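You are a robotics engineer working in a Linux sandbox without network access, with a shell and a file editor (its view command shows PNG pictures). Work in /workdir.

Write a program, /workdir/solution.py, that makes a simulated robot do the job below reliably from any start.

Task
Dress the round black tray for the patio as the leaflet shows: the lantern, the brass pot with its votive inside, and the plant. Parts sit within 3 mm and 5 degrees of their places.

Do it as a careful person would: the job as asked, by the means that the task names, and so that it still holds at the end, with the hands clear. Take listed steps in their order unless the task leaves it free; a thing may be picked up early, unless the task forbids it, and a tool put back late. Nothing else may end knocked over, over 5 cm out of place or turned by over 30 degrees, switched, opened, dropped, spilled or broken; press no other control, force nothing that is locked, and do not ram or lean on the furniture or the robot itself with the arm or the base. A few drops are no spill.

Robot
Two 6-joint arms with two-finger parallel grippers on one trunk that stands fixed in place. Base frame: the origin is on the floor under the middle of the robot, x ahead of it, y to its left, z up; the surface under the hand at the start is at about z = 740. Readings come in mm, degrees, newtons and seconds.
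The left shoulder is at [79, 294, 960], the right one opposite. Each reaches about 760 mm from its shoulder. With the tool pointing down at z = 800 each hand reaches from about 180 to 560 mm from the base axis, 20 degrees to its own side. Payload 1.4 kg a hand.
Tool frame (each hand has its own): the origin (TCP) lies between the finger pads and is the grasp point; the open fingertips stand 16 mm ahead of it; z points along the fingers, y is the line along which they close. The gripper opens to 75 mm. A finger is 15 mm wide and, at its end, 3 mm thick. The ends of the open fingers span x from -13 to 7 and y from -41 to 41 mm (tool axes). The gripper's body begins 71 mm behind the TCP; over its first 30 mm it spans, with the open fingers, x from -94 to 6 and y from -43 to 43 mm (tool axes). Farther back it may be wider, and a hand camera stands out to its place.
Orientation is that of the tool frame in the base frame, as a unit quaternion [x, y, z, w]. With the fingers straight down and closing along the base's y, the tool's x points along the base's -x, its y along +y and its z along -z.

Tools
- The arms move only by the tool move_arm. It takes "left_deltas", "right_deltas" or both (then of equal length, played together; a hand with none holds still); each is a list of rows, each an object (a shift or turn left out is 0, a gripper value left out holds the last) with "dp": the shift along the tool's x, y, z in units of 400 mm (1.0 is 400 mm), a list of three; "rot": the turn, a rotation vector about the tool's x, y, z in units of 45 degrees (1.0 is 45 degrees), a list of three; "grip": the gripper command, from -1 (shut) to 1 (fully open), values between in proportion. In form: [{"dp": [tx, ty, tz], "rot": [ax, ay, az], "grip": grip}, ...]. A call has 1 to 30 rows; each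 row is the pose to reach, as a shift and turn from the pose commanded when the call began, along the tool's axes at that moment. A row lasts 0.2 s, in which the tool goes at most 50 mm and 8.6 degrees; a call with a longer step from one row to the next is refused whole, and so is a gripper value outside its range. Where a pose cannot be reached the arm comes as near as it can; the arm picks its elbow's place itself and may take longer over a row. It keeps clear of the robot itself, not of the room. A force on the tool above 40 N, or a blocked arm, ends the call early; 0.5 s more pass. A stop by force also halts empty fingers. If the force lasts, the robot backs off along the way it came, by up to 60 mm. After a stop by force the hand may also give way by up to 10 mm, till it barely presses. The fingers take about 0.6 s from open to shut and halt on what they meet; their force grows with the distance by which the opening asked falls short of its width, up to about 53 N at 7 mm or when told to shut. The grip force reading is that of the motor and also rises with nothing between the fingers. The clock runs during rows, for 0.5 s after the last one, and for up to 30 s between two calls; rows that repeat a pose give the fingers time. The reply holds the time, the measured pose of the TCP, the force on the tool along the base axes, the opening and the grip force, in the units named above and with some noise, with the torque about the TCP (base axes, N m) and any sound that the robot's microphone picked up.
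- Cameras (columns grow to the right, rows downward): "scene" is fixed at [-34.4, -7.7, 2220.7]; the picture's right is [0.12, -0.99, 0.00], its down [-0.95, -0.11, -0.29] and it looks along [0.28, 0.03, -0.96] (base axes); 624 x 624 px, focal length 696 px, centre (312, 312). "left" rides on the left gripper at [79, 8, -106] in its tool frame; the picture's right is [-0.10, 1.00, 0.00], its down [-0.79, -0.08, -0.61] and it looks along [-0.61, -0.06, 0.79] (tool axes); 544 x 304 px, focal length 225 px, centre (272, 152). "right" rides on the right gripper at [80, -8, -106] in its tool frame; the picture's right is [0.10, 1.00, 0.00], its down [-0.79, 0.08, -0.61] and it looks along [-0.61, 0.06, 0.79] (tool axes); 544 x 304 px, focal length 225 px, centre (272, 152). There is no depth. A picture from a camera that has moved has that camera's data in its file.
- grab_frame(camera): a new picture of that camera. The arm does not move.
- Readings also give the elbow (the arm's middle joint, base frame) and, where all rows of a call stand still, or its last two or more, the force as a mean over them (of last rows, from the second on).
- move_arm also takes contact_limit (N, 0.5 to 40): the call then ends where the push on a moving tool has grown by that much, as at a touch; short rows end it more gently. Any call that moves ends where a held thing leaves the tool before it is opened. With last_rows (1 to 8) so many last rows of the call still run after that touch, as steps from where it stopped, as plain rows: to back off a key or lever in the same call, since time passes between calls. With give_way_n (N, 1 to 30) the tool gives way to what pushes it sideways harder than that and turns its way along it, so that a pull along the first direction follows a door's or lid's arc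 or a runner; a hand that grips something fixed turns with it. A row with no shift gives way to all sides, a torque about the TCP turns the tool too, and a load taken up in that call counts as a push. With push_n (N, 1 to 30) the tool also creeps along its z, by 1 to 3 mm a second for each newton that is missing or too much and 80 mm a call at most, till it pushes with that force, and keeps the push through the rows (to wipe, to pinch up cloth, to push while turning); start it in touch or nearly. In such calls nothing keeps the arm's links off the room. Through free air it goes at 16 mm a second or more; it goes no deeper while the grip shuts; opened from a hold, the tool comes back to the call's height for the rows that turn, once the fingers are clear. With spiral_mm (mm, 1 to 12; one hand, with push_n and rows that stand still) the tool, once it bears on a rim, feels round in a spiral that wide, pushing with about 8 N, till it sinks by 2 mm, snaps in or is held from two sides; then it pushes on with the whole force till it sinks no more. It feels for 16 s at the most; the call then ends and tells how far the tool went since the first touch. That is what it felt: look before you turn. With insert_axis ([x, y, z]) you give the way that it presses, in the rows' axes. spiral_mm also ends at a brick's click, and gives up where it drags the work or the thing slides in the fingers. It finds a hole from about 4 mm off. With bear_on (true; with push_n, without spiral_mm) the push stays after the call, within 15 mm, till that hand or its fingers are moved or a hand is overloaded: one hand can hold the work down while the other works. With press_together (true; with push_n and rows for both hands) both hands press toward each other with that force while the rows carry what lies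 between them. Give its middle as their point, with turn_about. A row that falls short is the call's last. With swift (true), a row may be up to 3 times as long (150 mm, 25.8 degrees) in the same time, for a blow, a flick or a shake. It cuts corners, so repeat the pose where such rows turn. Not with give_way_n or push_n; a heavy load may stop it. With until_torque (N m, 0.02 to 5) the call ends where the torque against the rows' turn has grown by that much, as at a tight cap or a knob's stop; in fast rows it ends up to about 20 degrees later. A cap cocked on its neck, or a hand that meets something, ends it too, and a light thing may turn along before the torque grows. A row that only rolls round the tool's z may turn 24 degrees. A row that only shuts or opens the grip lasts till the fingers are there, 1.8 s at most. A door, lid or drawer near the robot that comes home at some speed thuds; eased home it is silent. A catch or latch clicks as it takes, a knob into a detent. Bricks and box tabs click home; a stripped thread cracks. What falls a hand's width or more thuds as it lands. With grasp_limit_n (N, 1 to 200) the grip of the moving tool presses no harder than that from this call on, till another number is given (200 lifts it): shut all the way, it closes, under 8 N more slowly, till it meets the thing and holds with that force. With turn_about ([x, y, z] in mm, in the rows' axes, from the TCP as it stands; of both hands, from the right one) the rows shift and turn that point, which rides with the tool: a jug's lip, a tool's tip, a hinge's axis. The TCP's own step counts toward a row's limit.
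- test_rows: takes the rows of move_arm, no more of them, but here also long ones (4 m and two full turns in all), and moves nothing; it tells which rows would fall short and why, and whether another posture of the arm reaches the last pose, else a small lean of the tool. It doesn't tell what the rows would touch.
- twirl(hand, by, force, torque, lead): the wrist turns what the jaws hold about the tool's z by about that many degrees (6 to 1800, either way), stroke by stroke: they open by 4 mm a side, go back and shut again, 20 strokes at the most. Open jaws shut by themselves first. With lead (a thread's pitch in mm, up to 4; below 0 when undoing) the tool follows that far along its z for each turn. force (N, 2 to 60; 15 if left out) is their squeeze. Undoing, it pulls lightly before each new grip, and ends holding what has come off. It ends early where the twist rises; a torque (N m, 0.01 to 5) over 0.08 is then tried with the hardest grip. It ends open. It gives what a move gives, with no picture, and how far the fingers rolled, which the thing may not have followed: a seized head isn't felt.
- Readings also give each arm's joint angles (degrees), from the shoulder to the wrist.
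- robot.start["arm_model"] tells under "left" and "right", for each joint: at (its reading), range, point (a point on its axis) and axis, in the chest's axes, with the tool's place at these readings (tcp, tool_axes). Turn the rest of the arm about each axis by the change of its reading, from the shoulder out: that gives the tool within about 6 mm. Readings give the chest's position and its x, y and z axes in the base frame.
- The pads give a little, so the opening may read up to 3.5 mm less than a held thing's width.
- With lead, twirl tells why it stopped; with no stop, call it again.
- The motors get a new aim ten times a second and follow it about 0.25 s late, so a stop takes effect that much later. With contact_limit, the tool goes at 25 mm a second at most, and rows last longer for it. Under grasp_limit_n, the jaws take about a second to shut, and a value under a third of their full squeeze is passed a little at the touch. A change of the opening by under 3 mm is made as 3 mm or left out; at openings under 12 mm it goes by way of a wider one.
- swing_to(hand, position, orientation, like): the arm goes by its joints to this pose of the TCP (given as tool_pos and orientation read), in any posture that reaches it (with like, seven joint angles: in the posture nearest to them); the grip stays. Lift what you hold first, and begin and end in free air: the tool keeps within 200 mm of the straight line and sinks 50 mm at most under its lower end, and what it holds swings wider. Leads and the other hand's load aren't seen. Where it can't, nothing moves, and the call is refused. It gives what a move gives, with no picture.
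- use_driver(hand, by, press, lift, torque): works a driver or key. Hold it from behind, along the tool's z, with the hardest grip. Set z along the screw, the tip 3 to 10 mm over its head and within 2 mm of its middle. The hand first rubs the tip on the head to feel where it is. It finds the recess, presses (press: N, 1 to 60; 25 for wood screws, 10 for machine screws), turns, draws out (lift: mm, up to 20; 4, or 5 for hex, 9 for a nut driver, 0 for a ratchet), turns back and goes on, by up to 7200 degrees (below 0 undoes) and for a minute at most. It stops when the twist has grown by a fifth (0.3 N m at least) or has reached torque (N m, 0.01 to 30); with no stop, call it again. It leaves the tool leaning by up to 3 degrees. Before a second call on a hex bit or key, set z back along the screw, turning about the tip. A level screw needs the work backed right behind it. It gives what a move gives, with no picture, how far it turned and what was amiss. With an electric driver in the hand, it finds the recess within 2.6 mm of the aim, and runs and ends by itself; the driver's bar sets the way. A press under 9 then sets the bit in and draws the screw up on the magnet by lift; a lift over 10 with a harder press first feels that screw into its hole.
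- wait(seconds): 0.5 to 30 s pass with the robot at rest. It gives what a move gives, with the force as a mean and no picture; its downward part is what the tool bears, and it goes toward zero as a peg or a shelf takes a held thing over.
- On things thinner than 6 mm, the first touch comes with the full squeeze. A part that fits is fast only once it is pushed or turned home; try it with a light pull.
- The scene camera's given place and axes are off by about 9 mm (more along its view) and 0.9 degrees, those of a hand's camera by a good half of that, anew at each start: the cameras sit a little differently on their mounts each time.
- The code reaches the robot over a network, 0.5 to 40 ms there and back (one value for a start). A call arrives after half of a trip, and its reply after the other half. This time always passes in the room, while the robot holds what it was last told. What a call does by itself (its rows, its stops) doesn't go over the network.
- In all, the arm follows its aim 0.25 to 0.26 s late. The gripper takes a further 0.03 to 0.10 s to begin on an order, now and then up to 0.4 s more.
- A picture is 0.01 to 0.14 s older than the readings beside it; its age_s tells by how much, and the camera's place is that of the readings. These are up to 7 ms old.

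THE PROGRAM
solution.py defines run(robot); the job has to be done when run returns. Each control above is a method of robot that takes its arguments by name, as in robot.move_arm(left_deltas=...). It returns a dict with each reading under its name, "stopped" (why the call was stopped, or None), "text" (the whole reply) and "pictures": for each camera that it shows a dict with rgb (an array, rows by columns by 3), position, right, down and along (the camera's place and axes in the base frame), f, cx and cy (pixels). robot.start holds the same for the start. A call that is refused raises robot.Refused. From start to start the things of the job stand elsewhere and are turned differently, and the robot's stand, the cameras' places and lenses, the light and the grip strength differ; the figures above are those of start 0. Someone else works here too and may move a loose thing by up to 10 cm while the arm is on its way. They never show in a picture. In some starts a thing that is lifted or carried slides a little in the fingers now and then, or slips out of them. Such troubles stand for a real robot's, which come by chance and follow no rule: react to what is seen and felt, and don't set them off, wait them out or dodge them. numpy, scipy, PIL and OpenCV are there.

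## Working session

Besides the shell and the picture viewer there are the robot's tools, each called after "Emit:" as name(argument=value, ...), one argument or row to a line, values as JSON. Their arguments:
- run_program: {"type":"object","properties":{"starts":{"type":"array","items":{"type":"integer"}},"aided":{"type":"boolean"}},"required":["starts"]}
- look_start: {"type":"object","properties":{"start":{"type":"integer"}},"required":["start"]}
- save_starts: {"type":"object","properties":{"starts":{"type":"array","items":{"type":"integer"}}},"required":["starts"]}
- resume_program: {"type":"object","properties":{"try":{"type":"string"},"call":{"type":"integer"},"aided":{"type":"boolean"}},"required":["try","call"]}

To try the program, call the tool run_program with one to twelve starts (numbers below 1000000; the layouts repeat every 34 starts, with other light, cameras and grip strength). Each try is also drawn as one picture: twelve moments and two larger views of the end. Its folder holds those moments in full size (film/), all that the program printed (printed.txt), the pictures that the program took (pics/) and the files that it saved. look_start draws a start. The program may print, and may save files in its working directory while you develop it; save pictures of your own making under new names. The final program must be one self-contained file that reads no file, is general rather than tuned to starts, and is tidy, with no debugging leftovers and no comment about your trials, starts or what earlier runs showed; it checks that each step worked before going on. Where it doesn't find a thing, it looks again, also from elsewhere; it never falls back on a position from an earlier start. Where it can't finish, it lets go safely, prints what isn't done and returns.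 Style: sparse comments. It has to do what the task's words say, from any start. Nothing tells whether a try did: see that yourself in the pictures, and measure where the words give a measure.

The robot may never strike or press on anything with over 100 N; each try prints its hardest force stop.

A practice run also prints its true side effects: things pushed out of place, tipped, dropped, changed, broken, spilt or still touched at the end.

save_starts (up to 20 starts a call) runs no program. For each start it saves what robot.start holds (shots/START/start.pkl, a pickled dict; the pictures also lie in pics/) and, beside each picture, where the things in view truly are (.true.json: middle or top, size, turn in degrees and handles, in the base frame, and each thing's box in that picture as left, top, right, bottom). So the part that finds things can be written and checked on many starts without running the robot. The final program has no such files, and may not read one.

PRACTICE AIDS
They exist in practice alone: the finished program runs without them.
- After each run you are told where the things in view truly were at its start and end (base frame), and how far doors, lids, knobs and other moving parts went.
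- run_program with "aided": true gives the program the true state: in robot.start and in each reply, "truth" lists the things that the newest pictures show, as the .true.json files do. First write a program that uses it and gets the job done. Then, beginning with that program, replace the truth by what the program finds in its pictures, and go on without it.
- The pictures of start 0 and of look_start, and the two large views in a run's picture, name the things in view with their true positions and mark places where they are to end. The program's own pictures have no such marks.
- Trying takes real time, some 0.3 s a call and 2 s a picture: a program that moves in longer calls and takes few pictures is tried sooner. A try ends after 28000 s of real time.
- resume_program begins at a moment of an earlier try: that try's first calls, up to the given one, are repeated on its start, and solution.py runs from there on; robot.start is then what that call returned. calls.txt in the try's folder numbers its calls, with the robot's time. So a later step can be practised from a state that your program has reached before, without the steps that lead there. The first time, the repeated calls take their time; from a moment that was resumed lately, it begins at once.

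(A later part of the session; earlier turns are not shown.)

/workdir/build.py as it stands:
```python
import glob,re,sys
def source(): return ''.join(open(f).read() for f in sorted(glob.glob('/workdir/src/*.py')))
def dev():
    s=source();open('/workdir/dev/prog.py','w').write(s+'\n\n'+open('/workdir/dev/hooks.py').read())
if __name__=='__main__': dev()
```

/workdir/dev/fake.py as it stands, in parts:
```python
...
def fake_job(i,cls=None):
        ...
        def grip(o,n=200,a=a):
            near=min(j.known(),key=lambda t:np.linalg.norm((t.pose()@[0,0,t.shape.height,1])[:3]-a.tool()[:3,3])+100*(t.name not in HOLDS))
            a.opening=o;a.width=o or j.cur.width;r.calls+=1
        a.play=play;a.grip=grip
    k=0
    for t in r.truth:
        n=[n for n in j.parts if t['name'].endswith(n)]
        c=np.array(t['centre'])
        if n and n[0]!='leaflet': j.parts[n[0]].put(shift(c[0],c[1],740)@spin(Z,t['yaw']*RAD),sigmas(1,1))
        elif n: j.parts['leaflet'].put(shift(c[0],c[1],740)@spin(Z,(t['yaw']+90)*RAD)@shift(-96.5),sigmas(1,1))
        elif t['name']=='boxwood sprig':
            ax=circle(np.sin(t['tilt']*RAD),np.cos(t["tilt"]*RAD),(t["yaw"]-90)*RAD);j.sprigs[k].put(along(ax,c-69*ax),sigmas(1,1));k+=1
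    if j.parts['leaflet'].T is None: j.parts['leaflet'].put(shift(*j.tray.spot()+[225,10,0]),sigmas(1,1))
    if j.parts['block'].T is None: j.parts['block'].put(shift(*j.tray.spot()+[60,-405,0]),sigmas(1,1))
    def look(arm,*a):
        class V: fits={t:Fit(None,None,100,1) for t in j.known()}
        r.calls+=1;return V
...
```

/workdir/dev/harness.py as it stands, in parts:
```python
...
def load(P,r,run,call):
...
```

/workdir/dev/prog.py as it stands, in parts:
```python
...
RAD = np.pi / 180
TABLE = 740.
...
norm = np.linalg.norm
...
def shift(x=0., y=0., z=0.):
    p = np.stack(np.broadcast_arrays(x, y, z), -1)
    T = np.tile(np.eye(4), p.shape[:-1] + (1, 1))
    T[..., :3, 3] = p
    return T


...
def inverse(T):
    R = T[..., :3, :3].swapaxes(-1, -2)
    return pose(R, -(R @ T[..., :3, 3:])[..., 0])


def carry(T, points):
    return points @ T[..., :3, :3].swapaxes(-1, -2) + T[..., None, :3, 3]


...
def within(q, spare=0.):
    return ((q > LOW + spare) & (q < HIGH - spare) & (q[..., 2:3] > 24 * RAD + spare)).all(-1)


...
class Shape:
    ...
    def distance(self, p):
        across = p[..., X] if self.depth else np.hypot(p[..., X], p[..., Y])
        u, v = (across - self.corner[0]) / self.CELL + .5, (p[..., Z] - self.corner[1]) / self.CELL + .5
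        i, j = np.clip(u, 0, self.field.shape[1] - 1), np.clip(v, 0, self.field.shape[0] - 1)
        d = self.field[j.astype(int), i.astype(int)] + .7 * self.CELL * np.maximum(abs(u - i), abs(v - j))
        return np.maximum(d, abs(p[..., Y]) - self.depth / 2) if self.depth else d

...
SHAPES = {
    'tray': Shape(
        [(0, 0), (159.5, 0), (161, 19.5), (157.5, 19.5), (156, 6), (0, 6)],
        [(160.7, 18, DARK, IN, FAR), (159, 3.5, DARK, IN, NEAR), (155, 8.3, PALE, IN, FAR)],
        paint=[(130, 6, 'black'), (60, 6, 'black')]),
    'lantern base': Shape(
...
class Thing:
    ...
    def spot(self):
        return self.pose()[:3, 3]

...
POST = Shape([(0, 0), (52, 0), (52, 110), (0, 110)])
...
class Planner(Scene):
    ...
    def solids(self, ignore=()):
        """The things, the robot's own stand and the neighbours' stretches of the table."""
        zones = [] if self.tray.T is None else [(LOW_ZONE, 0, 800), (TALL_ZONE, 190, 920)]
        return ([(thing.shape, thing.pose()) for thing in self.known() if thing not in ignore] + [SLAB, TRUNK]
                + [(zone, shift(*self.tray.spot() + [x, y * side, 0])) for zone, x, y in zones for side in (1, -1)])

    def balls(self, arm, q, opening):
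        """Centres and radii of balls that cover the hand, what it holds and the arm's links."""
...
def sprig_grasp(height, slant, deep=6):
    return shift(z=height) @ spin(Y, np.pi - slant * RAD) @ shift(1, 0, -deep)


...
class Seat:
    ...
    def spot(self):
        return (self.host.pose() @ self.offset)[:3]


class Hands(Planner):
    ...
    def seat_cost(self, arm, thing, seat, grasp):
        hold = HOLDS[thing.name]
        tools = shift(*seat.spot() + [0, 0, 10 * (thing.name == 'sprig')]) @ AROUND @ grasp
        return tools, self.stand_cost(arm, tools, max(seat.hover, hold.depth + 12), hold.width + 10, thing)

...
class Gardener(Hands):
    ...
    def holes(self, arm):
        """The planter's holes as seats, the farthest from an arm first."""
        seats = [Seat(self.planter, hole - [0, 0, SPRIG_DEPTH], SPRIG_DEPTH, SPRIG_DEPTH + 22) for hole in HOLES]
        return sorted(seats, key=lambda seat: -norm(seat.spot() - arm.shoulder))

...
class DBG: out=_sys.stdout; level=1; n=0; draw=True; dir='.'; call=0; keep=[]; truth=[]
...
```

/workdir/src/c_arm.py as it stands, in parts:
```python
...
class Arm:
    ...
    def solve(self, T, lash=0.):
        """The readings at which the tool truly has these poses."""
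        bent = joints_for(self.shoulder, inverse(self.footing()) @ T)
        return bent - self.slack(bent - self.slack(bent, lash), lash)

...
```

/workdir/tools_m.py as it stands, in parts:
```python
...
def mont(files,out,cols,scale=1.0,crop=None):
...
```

View /workdir/runs/012_start0/film.png

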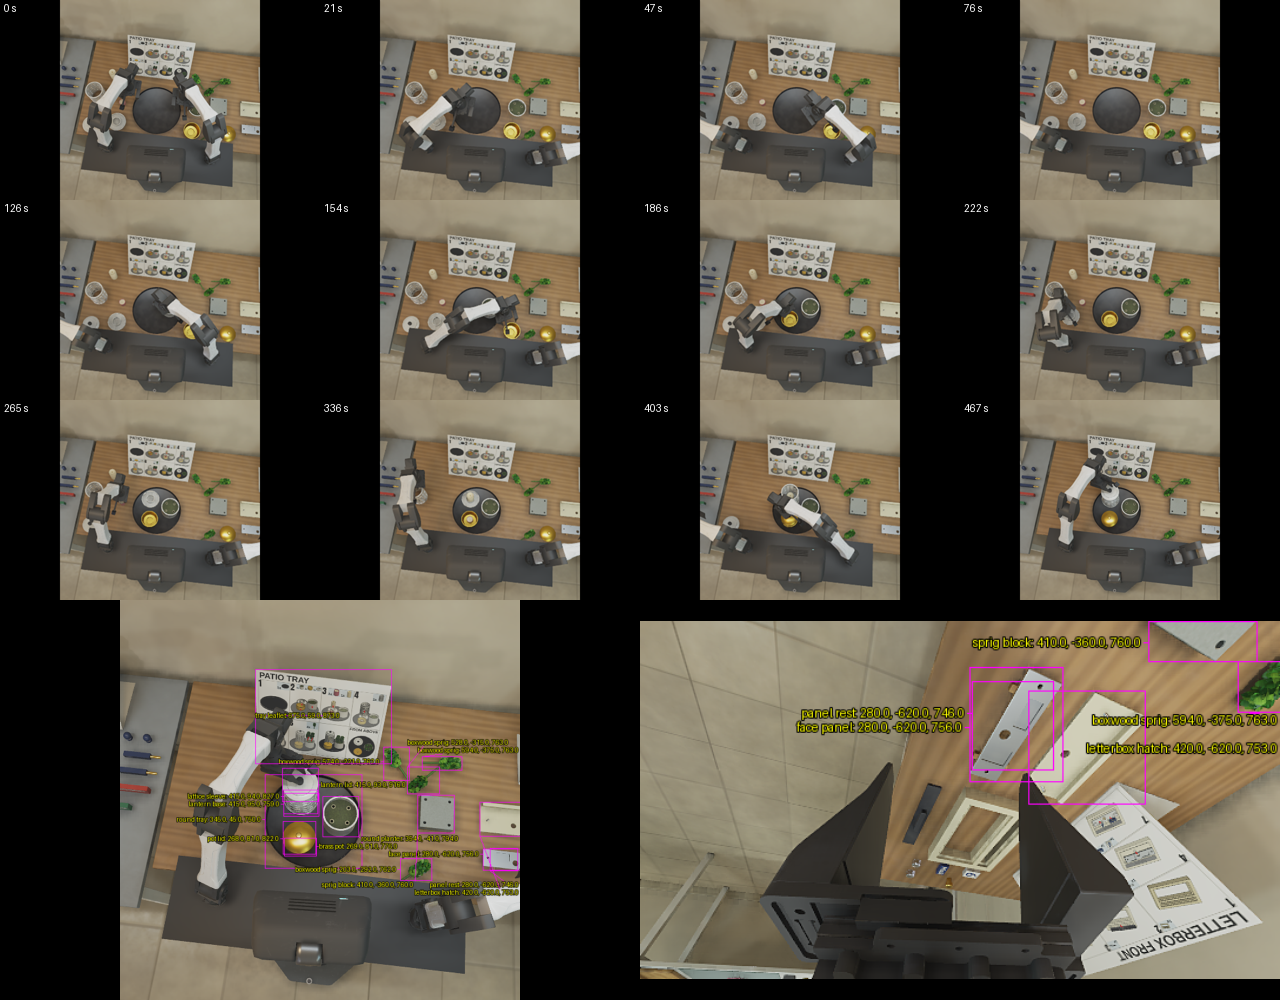

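```bash
cd /workdir && python - <<'E'
import json,numpy as np
for i in range(34):
    T={}
    for c in ['scene','left','right']:
        for t in json.load(open(f'shots/{i}/pics/000_{c}.true.json'))['things']:
            T[(t['name'],tuple(t['centre']))]=t
    o=f'{i} '
    for (n,c),t in T.items():
        if n=='round tray': o+=f"T({c[0]:.0f},{c[1]:.0f}) "
    for (n,c),t in T.items():
        if n=='sprig block': o+=f"K({c[0]:.0f},{c[1]:.0f}) "
    for (n,c),t in T.items():
        if n=='boxwood sprig': o+=f"({c[0]:.0f},{c[1]:.0f},h{(t['yaw']-90+180)%360-180:.0f}"+(f",z{c[2]:.0f},t{t['tilt']}" if abs(t['tilt']-90)>3 else '')+") "
    print(o)
E
cat tools_m.py
```

```text
0 T(345,45) K(410,-360) (594,-375,h-84) (574,-221,h37) (203,-292,h-51) (528,-315,h135) 
1 T(443,54) K(460,-360) (446,-246,h18) (536,-154,h-176) (430,-465,h26) (656,-466,h130) 
2 T(338,-26) K(410,-410) (568,-281,h-56) (532,-402,h134) (334,-510,h-89) (529,-506,h179) 
3 T(431,102) K(510,-310) (773,-304,h-67) (671,-107,h74) (468,-412,h173) (326,-405,h-105) 
4 T(474,-41) K(507,-465) (515,-485,h-137) (632,-304,h117) (690,-458,h84) (628,-519,h-107) 
5 T(433,91) K(510,-310) (743,-167,h-50) (664,-319,h-158) (361,-408,h-47) (612,-155,h-86) 
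6 T(351,7) K(410,-410) (300,-510,h-44) (518,-344,h-39) (230,-521,h121) (570,-478,h14) 
7 T(406,144) K(460,-260) (642,-126,h148) (590,-331,h80) (318,-370,h36) (610,-240,h140) 
8 T(347,86) K(404,-342) (536,-118,h-63) (534,-339,h128) (565,-233,h163) (390,-443,h-172) 
9 T(418,31) (512,-451,h-12) (352,-455,h23) (733,-309,h-77) (648,-251,h163) 
10 T(464,-11) K(510,-410) (765,-230,h15) (649,-483,h14) (637,-265,h115) (375,-508,h-153) 
11 T(359,-62) K(410,-460) (503,-260,h-73) (738,-259,h-145) (575,-555,h99) (466,-558,h-26) 
12 T(439,154) K(510,-260) (699,-191,h158) (377,-375,h-21) (423,-280,h79) (712,-95,h-171) 
13 T(389,90) (624,-167,h28) (416,-230,h163,z779,t69) (630,-297,h87) (558,-374,h-93) 
14 T(414,1) K(431,-399) (356,-513,h1) (703,-391,h-31) (749,-158,h62) (733,-255,h-119) 
15 T(367,38) (253,-466,h138) (639,-348,h-63) (514,-265,h-126) (414,-444,h-164) 
16 T(445,45) K(510,-360) (525,-385,h-119) (653,-201,h127) (629,-466,h-179) (649,-317,h-37) 
17 T(362,92) (304,-263,h-161) (558,-167,h158) (474,-402,h178) (548,-307,h102) 
18 T(434,48) K(460,-360) (336,-465,h-152) (429,-453,h-44) (591,-205,h93) (587,-332,h-155) 
19 T(376,137) (531,-283,h-120) (438,-219,h176,z815,t2) (624,-121,h35) (434,-372,h-176) 
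20 T(362,-13) K(410,-410) (354,-507,h-148) (502,-205,h80) (628,-366,h-68) (550,-493,h-180) 
21 T(445,45) K(510,-360) (465,-445,h-39) (700,-225,h-104) (753,-401,h-64) (670,-452,h-74) 
22 T(395,95) (281,-273,h7) (672,-179,h157) (446,-416,h175) (641,-351,h8) 
23 T(463,62) K(506,-347) (466,-466,h-7) (782,-289,h-47) (354,-462,h-137) (591,-344,h79) 
24 T(384,57) K(410,-360) (392,-274,h176) (641,-327,h-144) (379,-463,h164) (386,-193,h-55) 
25 T(324,-47) K(410,-460) (509,-538,h1) (601,-423,h-154) (389,-559,h-46) (507,-294,h141) 
26 T(436,6) K(460,-410) (349,-365,h-80) (681,-311,h150) (623,-439,h168) (432,-521,h154) 
27 T(338,-65) K(407,-466) (413,-504,h48) (439,-416,h-167,z815,t4) (551,-335,h-121) (586,-531,h-130) 
28 T(364,39) K(418,-353) (544,-339,h173) (344,-442,h164) (445,-473,h10) (641,-186,h134) 
29 T(324,-9) K(410,-410) (269,-519,h160) (524,-414,h68) (493,-207,h96) (450,-450,h-180,z815,t0) 
30 T(345,45) K(410,-360) (344,-355,h-122) (453,-321,h-180,z815,t3) (386,-467,h-145) (641,-369,h-143) 
31 T(395,145) (598,-325,h-94) (636,-223,h135) (686,-138,h108) (552,-445,h-80) 
32 T(437,-22) K(439,-443) (559,-469,h127) (700,-347,h-146) (421,-489,h66) (280,-508,h49) 
33 T(443,87) K(460,-310) (676,-183,h72) (442,-418,h31) (420,-263,h3) (626,-139,h-134) 
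from PIL import Image
import sys
def mont(files,out,cols,scale=1.0,crop=None):
    ims=[Image.open(f).convert('RGB') for f in files]
    if crop: ims=[i.crop(crop) for i in ims]
    if scale!=1: ims=[i.resize((int(i.width*scale),int(i.height*scale)),Image.LANCZOS) for i in ims]
    w=max(i.width for i in ims);h=max(i.height for i in ims)
    M=Image.new('RGB',(w*cols,h*((len(ims)+cols-1)//cols)))
    for k,i in enumerate(ims): M.paste(i,((k%cols)*w,(k//cols)*h))
    M.save(out)
```

```bash
cd /workdir && cat > t20.py <<'E'
import sys,time;sys.path.insert(0,'/workdir/dev')
import build;build.dev()
from fake import *
DBG.level=0
for i in eval(sys.argv[1]):
    j=fake_job(i)
    for n,s in j.seats.items(): j.parts[n].T=shift(*s.spot())
    for s in j.sprigs: s.T=None
    print('start',i,j.tray.spot())
    seats=j.holes(j.right)
    for s,seat in zip(j.sprigs,seats):
        print(' hole',seat.offset[:2])
        for arm in j.arms[::-1]:
          for b in (76,62,48,-48,-62,-76):
            g=sprig_grasp(70+abs(b)/3+8,b)
            tools,c=j.seat_cost(arm,s,seat,g)
            az=np.round(np.arctan2(tools[:,1,2],tools[:,0,2])/RAD).astype(int)
            o=' '.join(f'{az[k]}:{c[k]:.1f}' for k in np.argsort(az) if np.isfinite(c[k]))
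            if o: print('   ',arm.name[0],b,o)
        s.T=shift(*seat.spot())
E
python t20.py "[0,12]"
```

```text
start 0 [345.  45. 740.]
 hole [23.69 23.69]
    r 76 50:1.6 60:0.0 70:0.0 80:0.1 90:0.9 100:3.4
    r 62 50:3.6 60:0.0 70:0.0 80:0.1 90:0.2 100:1.0
    r 48 50:2.6 60:0.0 70:0.0 80:0.0 90:0.1 100:0.2
    l 76 -110:1.4 -100:0.8 -90:0.4 -80:0.7
    l 62 -120:1.2 -110:0.6 -100:0.4 -90:0.3 -80:0.2 -70:0.2 -60:0.3 -50:4.0
    l 48 -130:1.3 -120:0.6 -110:0.5 -100:0.3 -90:0.2 -80:0.1 -70:0.1 -60:0.0 -50:2.6
    l -48 -130:0.5 -120:0.5 -110:0.6 -100:1.1 40:4.1
    l -62 -120:3.6 -110:0.6 -100:1.1
    l -76 -110:3.2 -100:2.9
 hole [-23.69  23.69]
 hole [ 23.69 -23.69]
    r 76 50:3.6 60:2.0 70:0.8 80:0.4 90:0.6 100:4.3
    r 62 50:3.6 60:1.7 70:0.6 80:0.2 90:0.4 100:2.2 110:3.9
    r 48 50:3.0 60:1.4 70:0.5 80:0.2 90:0.2 100:1.0 110:1.6 120:1.8
 hole [-23.69 -23.69]
start 12 [439. 154. 740.]
 hole [23.69 23.69]
    r 76 -10:3.1 0:0.8 10:1.2 20:0.7 30:0.3 40:0.0 50:0.0 60:0.0 70:0.0 80:0.1 90:0.5 100:3.0
    r 62 0:0.7 10:0.2 20:0.2 30:0.1 40:0.0 50:0.0 60:0.0 70:0.0 80:0.1 90:0.2 100:0.9 110:2.0
    r 48 0:0.4 10:0.2 20:0.1 30:0.1 40:0.0 50:0.0 60:0.0 70:0.0 80:0.1 90:0.1 100:0.2 110:1.9
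    r -48 -10:2.4
    r -62 -10:3.7
    l 76 -90:1.8 -80:0.9 -70:0.4 -60:0.4 -50:0.6 -40:0.9 0:0.7 10:0.4 20:0.3 30:0.8 40:1.3
    l 62 -100:1.8 -90:0.7 -80:0.5 -70:0.3 -60:0.2 -50:0.1 -40:0.2 -30:0.2 -20:0.2 -10:0.2 0:0.1 10:0.2 20:0.3 30:0.4 40:0.6 50:1.2
    l 48 -100:0.7 -90:0.5 -80:0.4 -70:0.3 -60:0.2 -50:0.1 -40:0.0 -30:0.0 -20:0.0 -10:0.0 0:0.1 10:0.1 20:0.2 30:0.3 40:0.5 50:0.6 60:1.4
    l -48 -110:0.6 -100:0.5 -90:0.6 -80:0.8 30:1.0 40:0.6 50:0.5 60:0.5
    l -62 -100:0.5 -90:0.6 -80:0.8 30:1.1 40:0.7 50:0.5
    l -76 -90:1.0 -80:1.4
 hole [-23.69  23.69]
    r 76 20:3.6 30:2.6 40:3.2
    r 62 20:2.3 30:1.7 40:3.2
    r 48 10:4.0 20:1.6 30:1.5 40:3.0
    r -48 0:4.5
    l 76 10:2.3 20:1.2 30:2.8
    l 62 -40:3.8 -30:2.3 -20:2.7 20:2.5 30:2.2 40:4.1
    l 48 -40:3.0 -30:1.4 -20:1.5 -10:3.8 10:4.0 20:1.8 30:1.8 40:3.6
    l -48 20:2.1 30:2.7 40:4.3
    l -62 20:2.4 30:2.8 40:4.3
 hole [ 23.69 -23.69]
    r 76 50:3.2 60:1.7 70:0.6 80:0.2 90:0.2 100:1.9
    r 62 50:3.2 60:1.7 70:0.6 80:0.2 90:0.1 100:1.1 110:2.9 120:4.3
    r 48 50:3.0 60:1.4 70:0.5 80:0.2 90:0.1 100:0.5 110:1.3 120:1.9
    l 48 50:4.0
    l -48 50:4.3
    l -62 50:4.6
 hole [-23.69 -23.69]
```

```bash
cd /workdir && cat >> dev/fake.py <<'E'
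def why(j,arm,q,opening,ignore=()):
    if not np.isfinite(q).all(): return 'far'
    if not within(q,2*RAD): return 'lim'+str(np.round(q/RAD))
    c,r,T=j.balls(arm,q,opening);o=[((c[:,2]-r).min()-TABLE,'table',(c[:,2]-r).argmin())]
    names={id(s):n for n,s in SHAPES.items()}
    for sh,th in j.solids([arm.held,*ignore]):
        d=sh.distance(carry(inverse(th),c))-r;o.append((d.min(),names.get(id(sh),'zone/slab'),d.argmin()))
    d=POST.distance(c[8:]-arm.shoulder+[0,0,70])-r[8:];o.append((d.min(),'post',d.argmin()+8))
    big=r>=15;d=norm(c[8:][big[8:],None]-c[None,:4],axis=-1)-r[8:][big[8:],None]-38;o.append((d.min(),'own',d.min(1).argmin()))
    return [(round(a,1),b,int(k)) for a,b,k in sorted(o)[:2]]
E
cat > t21.py <<'E'
import sys,time;sys.path.insert(0,'/workdir/dev')
from fake import *
j=fake_job(0)
for n,s in j.seats.items(): j.parts[n].T=shift(*s.spot())
for s in j.sprigs: s.T=None
seats=j.holes(j.right);arm=j.right
for s,seat in zip(j.sprigs,seats):
    for b in (48,62):
        g=sprig_grasp(70+abs(b)/3+8,b)
        tools,c=j.seat_cost(arm,s,seat,g)
        az=np.round(np.arctan2(tools[:,1,2],tools[:,0,2])/RAD).astype(int)
        for a in (20,40,50):
            T=tools[az==a][0]
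            print(b,a,[why(j,arm,arm.solve(shift(z=z)@T),52,[s]) for z in (0,68)],np.round(arm.solve(T)/RAD))
    s.T=shift(*seat.spot());print()
E
python t21.py
```

```text
48 20 [[(np.float64(-13.0), 'zone/slab', 27), (np.float64(13.5), 'zone/slab', 3)], [(np.float64(12.0), 'zone/slab', 3), (np.float64(42.9), 'zone/slab', 27)]] [ 69.  13. 117.  13. -34.  39.]
48 40 [[(np.float64(-9.0), 'zone/slab', 27), (np.float64(21.7), 'zone/slab', 3)], [(np.float64(24.5), 'zone/slab', 4), (np.float64(45.1), 'zone/slab', 27)]] [ 65.   8. 126.   1. -18.  18.]
48 50 [[(np.float64(5.6), 'zone/slab', 27), (np.float64(29.3), 'zone/slab', 3)], [(np.float64(27.5), 'zone/slab', 4), (np.float64(52.3), 'zone/slab', 27)]] [ 62.   7. 128.  -2.  -8.   9.]
62 20 [[(np.float64(-40.5), 'zone/slab', 27), (np.float64(6.1), 'zone/slab', 3)], [(np.float64(6.5), 'zone/slab', 4), (np.float64(20.9), 'zone/slab', 27)]] [ 74.  11. 129.  -8. -45.  34.]
62 40 [[(np.float64(-15.0), 'zone/slab', 27), (np.float64(16.5), 'zone/slab', 4)], [(np.float64(23.0), 'zone/slab', 27), (np.float64(24.7), 'zone/slab', 4)]] [ 67.   5. 139. -24. -24.  15.]
62 50 [[(np.float64(3.0), 'zone/slab', 27), (np.float64(21.0), 'zone/slab', 4)], [(np.float64(30.2), 'zone/slab', 27), (np.float64(30.5), 'zone/slab', 5)]] [ 63.   4. 142. -28. -11.   7.]

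48 20 [[(np.float64(-13.0), 'zone/slab', 27), (np.float64(-0.2), 'zone/slab', 3)], [(np.float64(3.0), 'zone/slab', 4), (np.float64(39.1), 'sprig', 94)]] [ 77.  11. 119.  19. -38.  46.]
48 40 [[(np.float64(-13.0), 'zone/slab', 27), (np.float64(4.5), 'sprig', 93)], [(np.float64(5.2), 'zone/slab', 4), (np.float64(32.1), 'sprig', 95)]] [ 73.   5. 129.   3. -23.  24.]
48 50 [[(np.float64(-13.0), 'zone/slab', 27), (np.float64(0.0), 'sprig', 93)], [(np.float64(16.6), 'zone/slab', 4), (np.float64(29.4), 'sprig', 95)]] [ 70.   3. 132.  -1. -14.  14.]
62 20 [[(np.float64(-44.5), 'zone/slab', 27), (np.float64(-10.0), 'zone/slab', 4)], [(np.float64(-11.7), 'zone/slab', 4), (np.float64(20.9), 'zone/slab', 27)]] [ 82.   9. 129.   0. -51.  42.]
62 40 [[(np.float64(-44.5), 'zone/slab', 27), (np.float64(4.0), 'sprig', 92)], [(np.float64(0.5), 'zone/slab', 5), (np.float64(20.9), 'zone/slab', 27)]] [ 76.   2. 142. -21. -31.  20.]
62 50 [[(np.float64(-44.0), 'zone/slab', 27), (np.float64(-0.5), 'sprig', 93)], [(np.float64(5.5), 'zone/slab', 5), (np.float64(20.9), 'zone/slab', 27)]] [ 72.  -0. 145. -26. -19.  12.]

48 20 [[(np.float64(-13.0), 'zone/slab', 27), (np.float64(-4.5), 'sprig', 29)], [(np.float64(15.0), 'zone/slab', 4), (np.float64(25.6), 'sprig', 31)]] [ 66.   4. 128.  10. -32.  36.]
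48 40 [[(np.float64(-9.0), 'zone/slab', 27), (np.float64(0.0), 'sprig', 29)], [(np.float64(29.4), 'sprig', 31), (np.float64(35.9), 'sprig', 31)]] [ 61.  -1. 135.  -1. -15.  15.]
48 50 [[(np.float64(4.5), 'sprig', 29), (np.float64(5.6), 'zone/slab', 27)], [(np.float64(32.1), 'sprig', 31), (np.float64(35.5), 'sprig', 31)]] [ 57.  -2. 137.  -3.  -5.   5.]
62 20 [[(np.float64(-40.5), 'zone/slab', 27), (np.float64(-5.0), 'sprig', 29)], [(np.float64(13.0), 'zone/slab', 5), (np.float64(20.9), 'zone/slab', 27)]] [ 71.   2. 140. -12. -43.  31.]
62 40 [[(np.float64(-15.0), 'zone/slab', 27), (np.float64(-0.5), 'sprig', 29)], [(np.float64(23.0), 'zone/slab', 27), (np.float64(26.0), 'zone/slab', 5)]] [ 63.  -4. 149. -25. -20.  12.]
62 50 [[(np.float64(3.0), 'zone/slab', 27), (np.float64(4.0), 'sprig', 28)], [(np.float64(30.2), 'zone/slab', 27), (np.float64(35.4), 'sprig', 30)]] [ 58.  -5. 151. -28.  -7.   5.]

48 20 [[(np.float64(-13.0), 'zone/slab', 27), (np.float64(-4.5), 'sprig', 29)], [(np.float64(9.0), 'zone/slab', 5), (np.float64(25.6), 'sprig', 31)]] [ 75.   1. 130.  16. -37.  44.]
48 40 [[(np.float64(-13.0), 'zone/slab', 27), (np.float64(0.0), 'sprig', 29)], [(np.float64(10.5), 'zone/slab', 5), (np.float64(29.4), 'sprig', 31)]] [ 70.  -5. 139.   2. -21.  21.]
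48 50 [[(np.float64(-13.0), 'zone/slab', 27), (np.float64(0.0), 'sprig', 93)], [(np.float64(15.5), 'zone/slab', 5), (np.float64(29.4), 'sprig', 95)]] [ 66.  -7. 141.  -2. -11.  12.]
62 20 [[(np.float64(-44.5), 'zone/slab', 27), (np.float64(-7.0), 'zone/slab', 5)], [(np.float64(-9.5), 'zone/slab', 5), (np.float64(20.9), 'zone/slab', 27)]] [ 81.  -0. 140.  -3. -50.  41.]
62 40 [[(np.float64(-44.5), 'zone/slab', 27), (np.float64(-0.5), 'sprig', 29)], [(np.float64(7.0), 'zone/slab', 6), (np.float64(20.9), 'zone/slab', 27)]] [ 74.  -8. 152. -21. -29.  18.]
62 50 [[(np.float64(-44.0), 'zone/slab', 27), (np.float64(-0.5), 'sprig', 93)], [(np.float64(13.0), 'zone/slab', 6), (np.float64(20.9), 'zone/slab', 27)]] [ 68. -11. 155. -25. -16.  10.]
```

```bash
cd /workdir && sed -i "s/@spin(Z,t\['yaw'\]\*RAD),sigmas(1,1))/@spin(Z,t['yaw']*RAD*(n[0] in ('planter','block'))),sigmas(1,1))/" dev/fake.py && python t20.py "[0,4,25]"
```

```text
start 0 [345.  45. 740.]
 hole [23.69 23.69]
    r 76 -20:2.5 -10:0.6 0:0.2 10:0.1 20:0.1 30:0.0 40:0.0 50:0.0 60:0.1 70:0.1 80:0.2 90:0.3 100:0.7 110:1.3
    r 62 -30:1.1 -20:0.5 -10:0.3 0:0.2 10:0.1 20:0.1 30:0.0 40:0.0 50:0.0 60:0.0 70:0.1 80:0.2 90:0.3 100:0.4 110:0.6
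    r 48 -30:0.6 -20:0.4 -10:0.3 0:0.2 10:0.1 20:0.1 30:0.0 40:0.0 50:0.0 60:0.0 70:0.1 80:0.1 90:0.2 100:0.3 110:0.5 120:0.8
    r -48 -40:1.3 -30:0.6 -20:0.8 100:1.3 110:0.6 120:0.6
    r -62 -30:0.6 -20:1.1 100:1.5 110:0.7 120:0.7
    r -76 -30:1.7 -20:5.4 110:2.4
    l 76 -20:1.7 -10:0.2 0:0.3 10:0.9 20:1.3
    l 62 -60:3.6 -50:2.2 -40:1.6 -30:0.3 -20:0.1 -10:0.2 0:0.2 10:0.4 20:0.6 30:1.0
    l 48 -70:1.4 -60:1.3 -50:0.9 -40:0.2 -30:0.0 -20:0.1 -10:0.1 0:0.2 10:0.3 20:0.4 30:0.7
    l -48 10:1.9 20:0.8 30:0.6
    l -62 20:1.0 30:1.3
 hole [ 23.69 -23.69]
    r 76 50:3.4 60:1.8 70:0.7 80:0.3 90:0.5 100:1.2
    r 62 50:3.2 60:1.7 70:0.7 80:0.3 90:0.4 100:0.6 110:1.4
    r 48 50:3.0 60:1.4 70:0.6 80:0.2 90:0.3 100:0.4 110:1.0 120:2.6
    r -48 90:1.8 100:0.8 110:1.3 120:2.7
    r -62 100:0.9 110:1.4
    r -76 100:1.4 110:1.8
 hole [-23.69  23.69]
    r 76 -20:3.1 -10:2.7 0:3.0 10:2.2 20:0.7 30:1.9 40:3.5
    r 62 -30:3.1 -20:3.5 20:2.9 30:1.7 40:3.2
    r 48 -30:2.1 -20:2.4 20:2.0 30:1.4 40:3.0
    r -48 -30:2.6 -20:2.5 -10:3.1
    r -62 -30:4.0 -20:3.8 -10:4.7
    l 76 -40:3.3 -30:1.7 -20:0.7 -10:2.2 0:3.0 10:3.5 20:4.6
    l 62 -40:3.2 -30:1.7 -20:2.9 20:3.5
    l 48 -40:3.0 -30:1.4 -20:2.0 20:2.5 30:2.3
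    l -48 10:3.5 20:3.4 30:2.7
    l -62 20:4.6
 hole [-23.69 -23.69]
start 4 [474. -41. 740.]
 hole [23.69 23.69]
    r 76 -20:1.8 -10:0.1 0:0.1 10:0.0 20:0.0 30:0.0 40:0.0 50:0.1 60:0.2 70:0.2 80:0.5 90:1.0
    r 62 -50:3.2 -40:2.1 -30:0.6 -20:0.2 -10:0.1 0:0.1 10:0.0 20:0.0 30:0.0 40:0.0 50:0.1 60:0.1 70:0.2 80:0.4 90:0.5
    r 48 -50:1.7 -40:0.6 -30:0.3 -20:0.2 -10:0.1 0:0.1 10:0.0 20:0.0 30:0.0 40:0.0 50:0.1 60:0.1 70:0.2 80:0.3 90:0.4
    r -48 -50:4.1 -40:1.4 90:0.8 100:0.7
    r -62 -40:1.5 90:0.8 100:0.8
    r -76 90:4.6
    l 76 -20:1.6 -10:0.1 0:0.2 10:0.3 20:0.6
    l 62 -60:3.6 -50:2.3 -40:1.6 -30:0.3 -20:0.0 -10:0.1 0:0.2 10:0.3
    l 48 -70:1.4 -60:1.3 -50:0.9 -40:0.2 -30:0.0 -20:0.0 -10:0.1 0:0.3
    l -62 20:2.0
 hole [ 23.69 -23.69]
    r 76 50:3.3 60:1.9 70:0.9 80:0.8 90:1.4
    r 62 50:3.3 60:1.8 70:0.8 80:0.5 90:0.7
    r 48 50:3.1 60:1.5 70:0.7 80:0.4 90:0.6
    r -48 80:1.2 90:0.6
    r -62 80:1.4 90:0.7
    r -76 90:1.1
 hole [-23.69  23.69]
    r 76 -40:4.3 -30:2.2 -20:0.8 -10:0.2 0:0.1 10:0.2 20:0.5 30:1.7 40:3.2
    r 62 -40:3.8 -30:2.1 -20:0.8 -10:0.2 0:0.1 10:0.2 20:0.5 30:1.7 40:3.2
    r 48 -40:3.5 -30:1.7 -20:0.7 -10:0.1 0:0.1 10:0.1 20:0.5 30:1.4 40:3.0
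    r -48 -40:4.5 -30:3.6
    r -62 -40:4.5 -30:4.9
    l 76 -40:3.2 -30:1.7 -20:0.6 -10:0.2 0:0.2 10:0.5 20:1.3
    l 62 -40:3.2 -30:1.7 -20:0.6 -10:0.2 0:0.2 10:0.5
    l 48 -40:3.0 -30:1.4 -20:0.5 -10:0.1 0:0.2 10:0.5
    l -48 20:2.0
    l -62 20:1.9
    l -76 20:3.0
 hole [-23.69 -23.69]
start 25 [324. -47. 740.]
 hole [23.69 23.69]
    r 76 -20:2.3 -10:0.3 0:0.4 10:0.6 20:0.8 50:0.8 60:0.5 70:0.4 80:0.4 90:0.9 100:1.7
    r 62 -40:2.7 -30:0.9 -20:0.4 -10:0.3 0:0.2 10:0.1 20:0.1 30:0.2 40:0.2 50:0.1 60:0.1 70:0.2 80:0.3 90:0.5 100:0.7 110:1.7
    r 48 -50:2.3 -40:0.8 -30:0.5 -20:0.3 -10:0.2 0:0.1 10:0.1 20:0.0 30:0.0 40:0.0 50:0.0 60:0.1 70:0.2 80:0.2 90:0.4 100:0.5 110:0.7
    r -48 -50:3.9 -40:1.0 -30:0.6 -20:1.1 90:0.9 100:0.6 110:0.5 120:0.6
    r -62 -40:1.1 -30:0.6 -20:1.2 90:0.9 100:0.6 110:0.5
    r -76 90:4.6 100:2.4
    l 76 -20:1.7 -10:2.3 0:2.3 10:2.4
    l 62 -60:3.5 -50:2.3 -40:1.6 -30:0.4 -20:0.4 -10:0.6 0:1.3 10:0.6
    l 48 -70:1.4 -60:1.3 -50:0.9 -40:0.2 -30:0.1 -20:0.1 -10:0.3 0:0.3 10:0.4
    l -48 10:1.5 20:3.2
    l -62 10:2.8 20:4.3
 hole [ 23.69 -23.69]
    r 76 50:4.2 60:2.3 70:1.0 80:0.9 90:1.5
    r 62 50:3.4 60:1.9 70:0.8 80:0.5 90:0.7 100:1.4
    r 48 50:3.1 60:1.5 70:0.7 80:0.4 90:0.5 100:0.7 110:1.9
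    r -48 80:1.1 90:0.6 100:0.6 110:1.3
    r -62 80:1.0 90:0.6 100:0.6
    r -76 80:1.7 90:0.9
 hole [-23.69  23.69]
    r 62 40:3.7
    r 48 -40:4.0 40:3.0
    r -48 -40:4.3 -30:2.6 -20:1.7 -10:4.3
    l 76 -40:3.2 -30:3.7
    l 62 -40:3.2
    l 48 -40:3.0
 hole [-23.69 -23.69]
```

```bash
cd /workdir && ls runs/013_start0/ | head -40; grep -v "^    \[" runs/013_start0/log.txt | cut -c1-200 | head -70; python -c "
from tools_m import mont
import glob
f=sorted(glob.glob('runs/013_start0/v*.jpg'))
mont(f[5:9],'pics/a.png',2,.75)"
```

```text
calls.txt
film
film.png
log.pkl
log.txt
pics
printed.txt
solution.py
v001.jpg
v002.jpg
v003.jpg
v004.jpg
v005.jpg
v006.jpg
v007.jpg
v008.jpg
v009.jpg
v010.jpg
v011.jpg
v012.jpg
v013.jpg
v014.jpg
v015.jpg
v016.jpg
v017.jpg
[237] look 1 right sprg:40/100 blok:162/81 sprg:36/100
[237]      | sprig true [ 528 -315  763] t90 y-135 err [ 4.3 -1.7  1. ] t88.7
[237] sprig [ 531.63 -315.97  764.05] 100 4 inf
[240] look 2 right sprg:25/92 blok:149/78 leat:29/55 sprg:14/71 sprg:27/100
[240]      | sprig true [ 528 -315  763] t90 y-135 err [ 4.5 -1.8  1. ] t88.7
[240] TROUBLE the right arm cannot reach that far
[242] look 3 right sprg:42/100 blok:120/81 sprg:39/100 sprg:27/100
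[242]      | sprig true [ 594 -375  763] t90 y6 err [ 5.3 -2.1 -0.8] t89.7
[242] sprig [ 599.57 -378.08  762.04] 100 12 1.78
[244] look 4 right sprg:26/100 blok:104/70 sprg:28/96
[244]      | sprig true [ 594 -375  763] t90 y6 err [ 5.4 -2.1 -0.8] t89.7
[246] gripped 51.5 0.1
[247] gripped 36.9 14.0
[248] look 5 right blok:81/69
[248]      | sprig true [ 593 -375  762] t90 y6 err [ 6.3 -2.1  0.2] t89.7
[250] look 6 right blok:128/68
[250]      | sprig true [ 596 -375  793] t90 y6 err [ 5.8 -2.3  1.8] t89.7
[250] lifted 35.9
[254] look 7 right sprg:25/56 blok:105/63 sprg:27/85
[254]      | sprig true [ 594 -374  762] t90 y6 err [ 4.3 -3.6 -1.4] t89.8
[256] look 8 right sprg:42/95 leat:43/51 tray:33/79 blok:15/100
[256]      | sprig true [ 574 -221  762] t90 y127 err [ 5.9 -2.3 -0.2] t90.0
[256] sprig [ 580.72 -222.66  761.8 ] 40 200 1.17
[258] look 9 right sprg:34/88 leat:57/86 tray:41/71 sprg:24/100 sprg:42/83 lane:18/89 slee:14/43
[258]      | sprig true [ 574 -221  762] t90 y127 err [ 6.  -2.2 -0.2] t90.0
[260] gripped 4.6 52.7
[261] gripped 4.6 53.3
[262] look 10 right leat:53/89 tray:37/65 sprg:55/55 sprg:48/71 lane:14/100
[262]      | sprig true [ 577 -218  763] t90 y127 err [ 3.  -5.2 -1.2] t90.0
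[264] look 11 right sprg:14/21 leat:62/92 tray:39/67 sprg:20/100 sprg:44/93 lane:16/94
[264]      | sprig true [ 581 -218  797] t89 y127 err [ 2.7 -4.7 -1.3] t89.2
[264] lifted 4.6
[268] look 12 right sprg:34/0 leat:59/86 tray:42/74 sprg:42/93 lane:18/100 slee:14/50
[268]      | sprig true [ 571 -209  762] t90 y132 err [  9.1 -14.7   0. ] t89.7
[270] look 13 right sprg:40/92 tray:26/96 blok:57/82 plar:57/86
[270]      | sprig true [ 203 -292  762] t90 y39 err [ 5.9 -1.3  1.8] t88.3
[270] sprig [ 209.85 -293.39  764.28] 100 30 1.53
[272] look 14 right sprg:32/100
[272]      | sprig true [ 203 -292  762] t90 y39 err [ 5.8 -1.4  1.7] t88.4
[274] gripped 39.3 9.3
[275] gripped 33.2 27.5
[276] look 15 right sprg:34/50 blok:37/73
[276]      | sprig true [ 204 -291  762] t90 y39 err [ 4.8 -2.4  1.7] t88.4
[278] look 16 right sprg:34/50 blok:55/62
[278]      | sprig true [ 202 -291  791] t90 y39 err [ 5.  -1.5  1.2] t88.4
[278] lifted 33.2
[282] look 17 right sprg:32/0
[282]      | sprig true [ 188 -301  762] t90 y40 err [18.7  8.6  1.5] t88.7
[282] END cpu 2.53 calls 282
```

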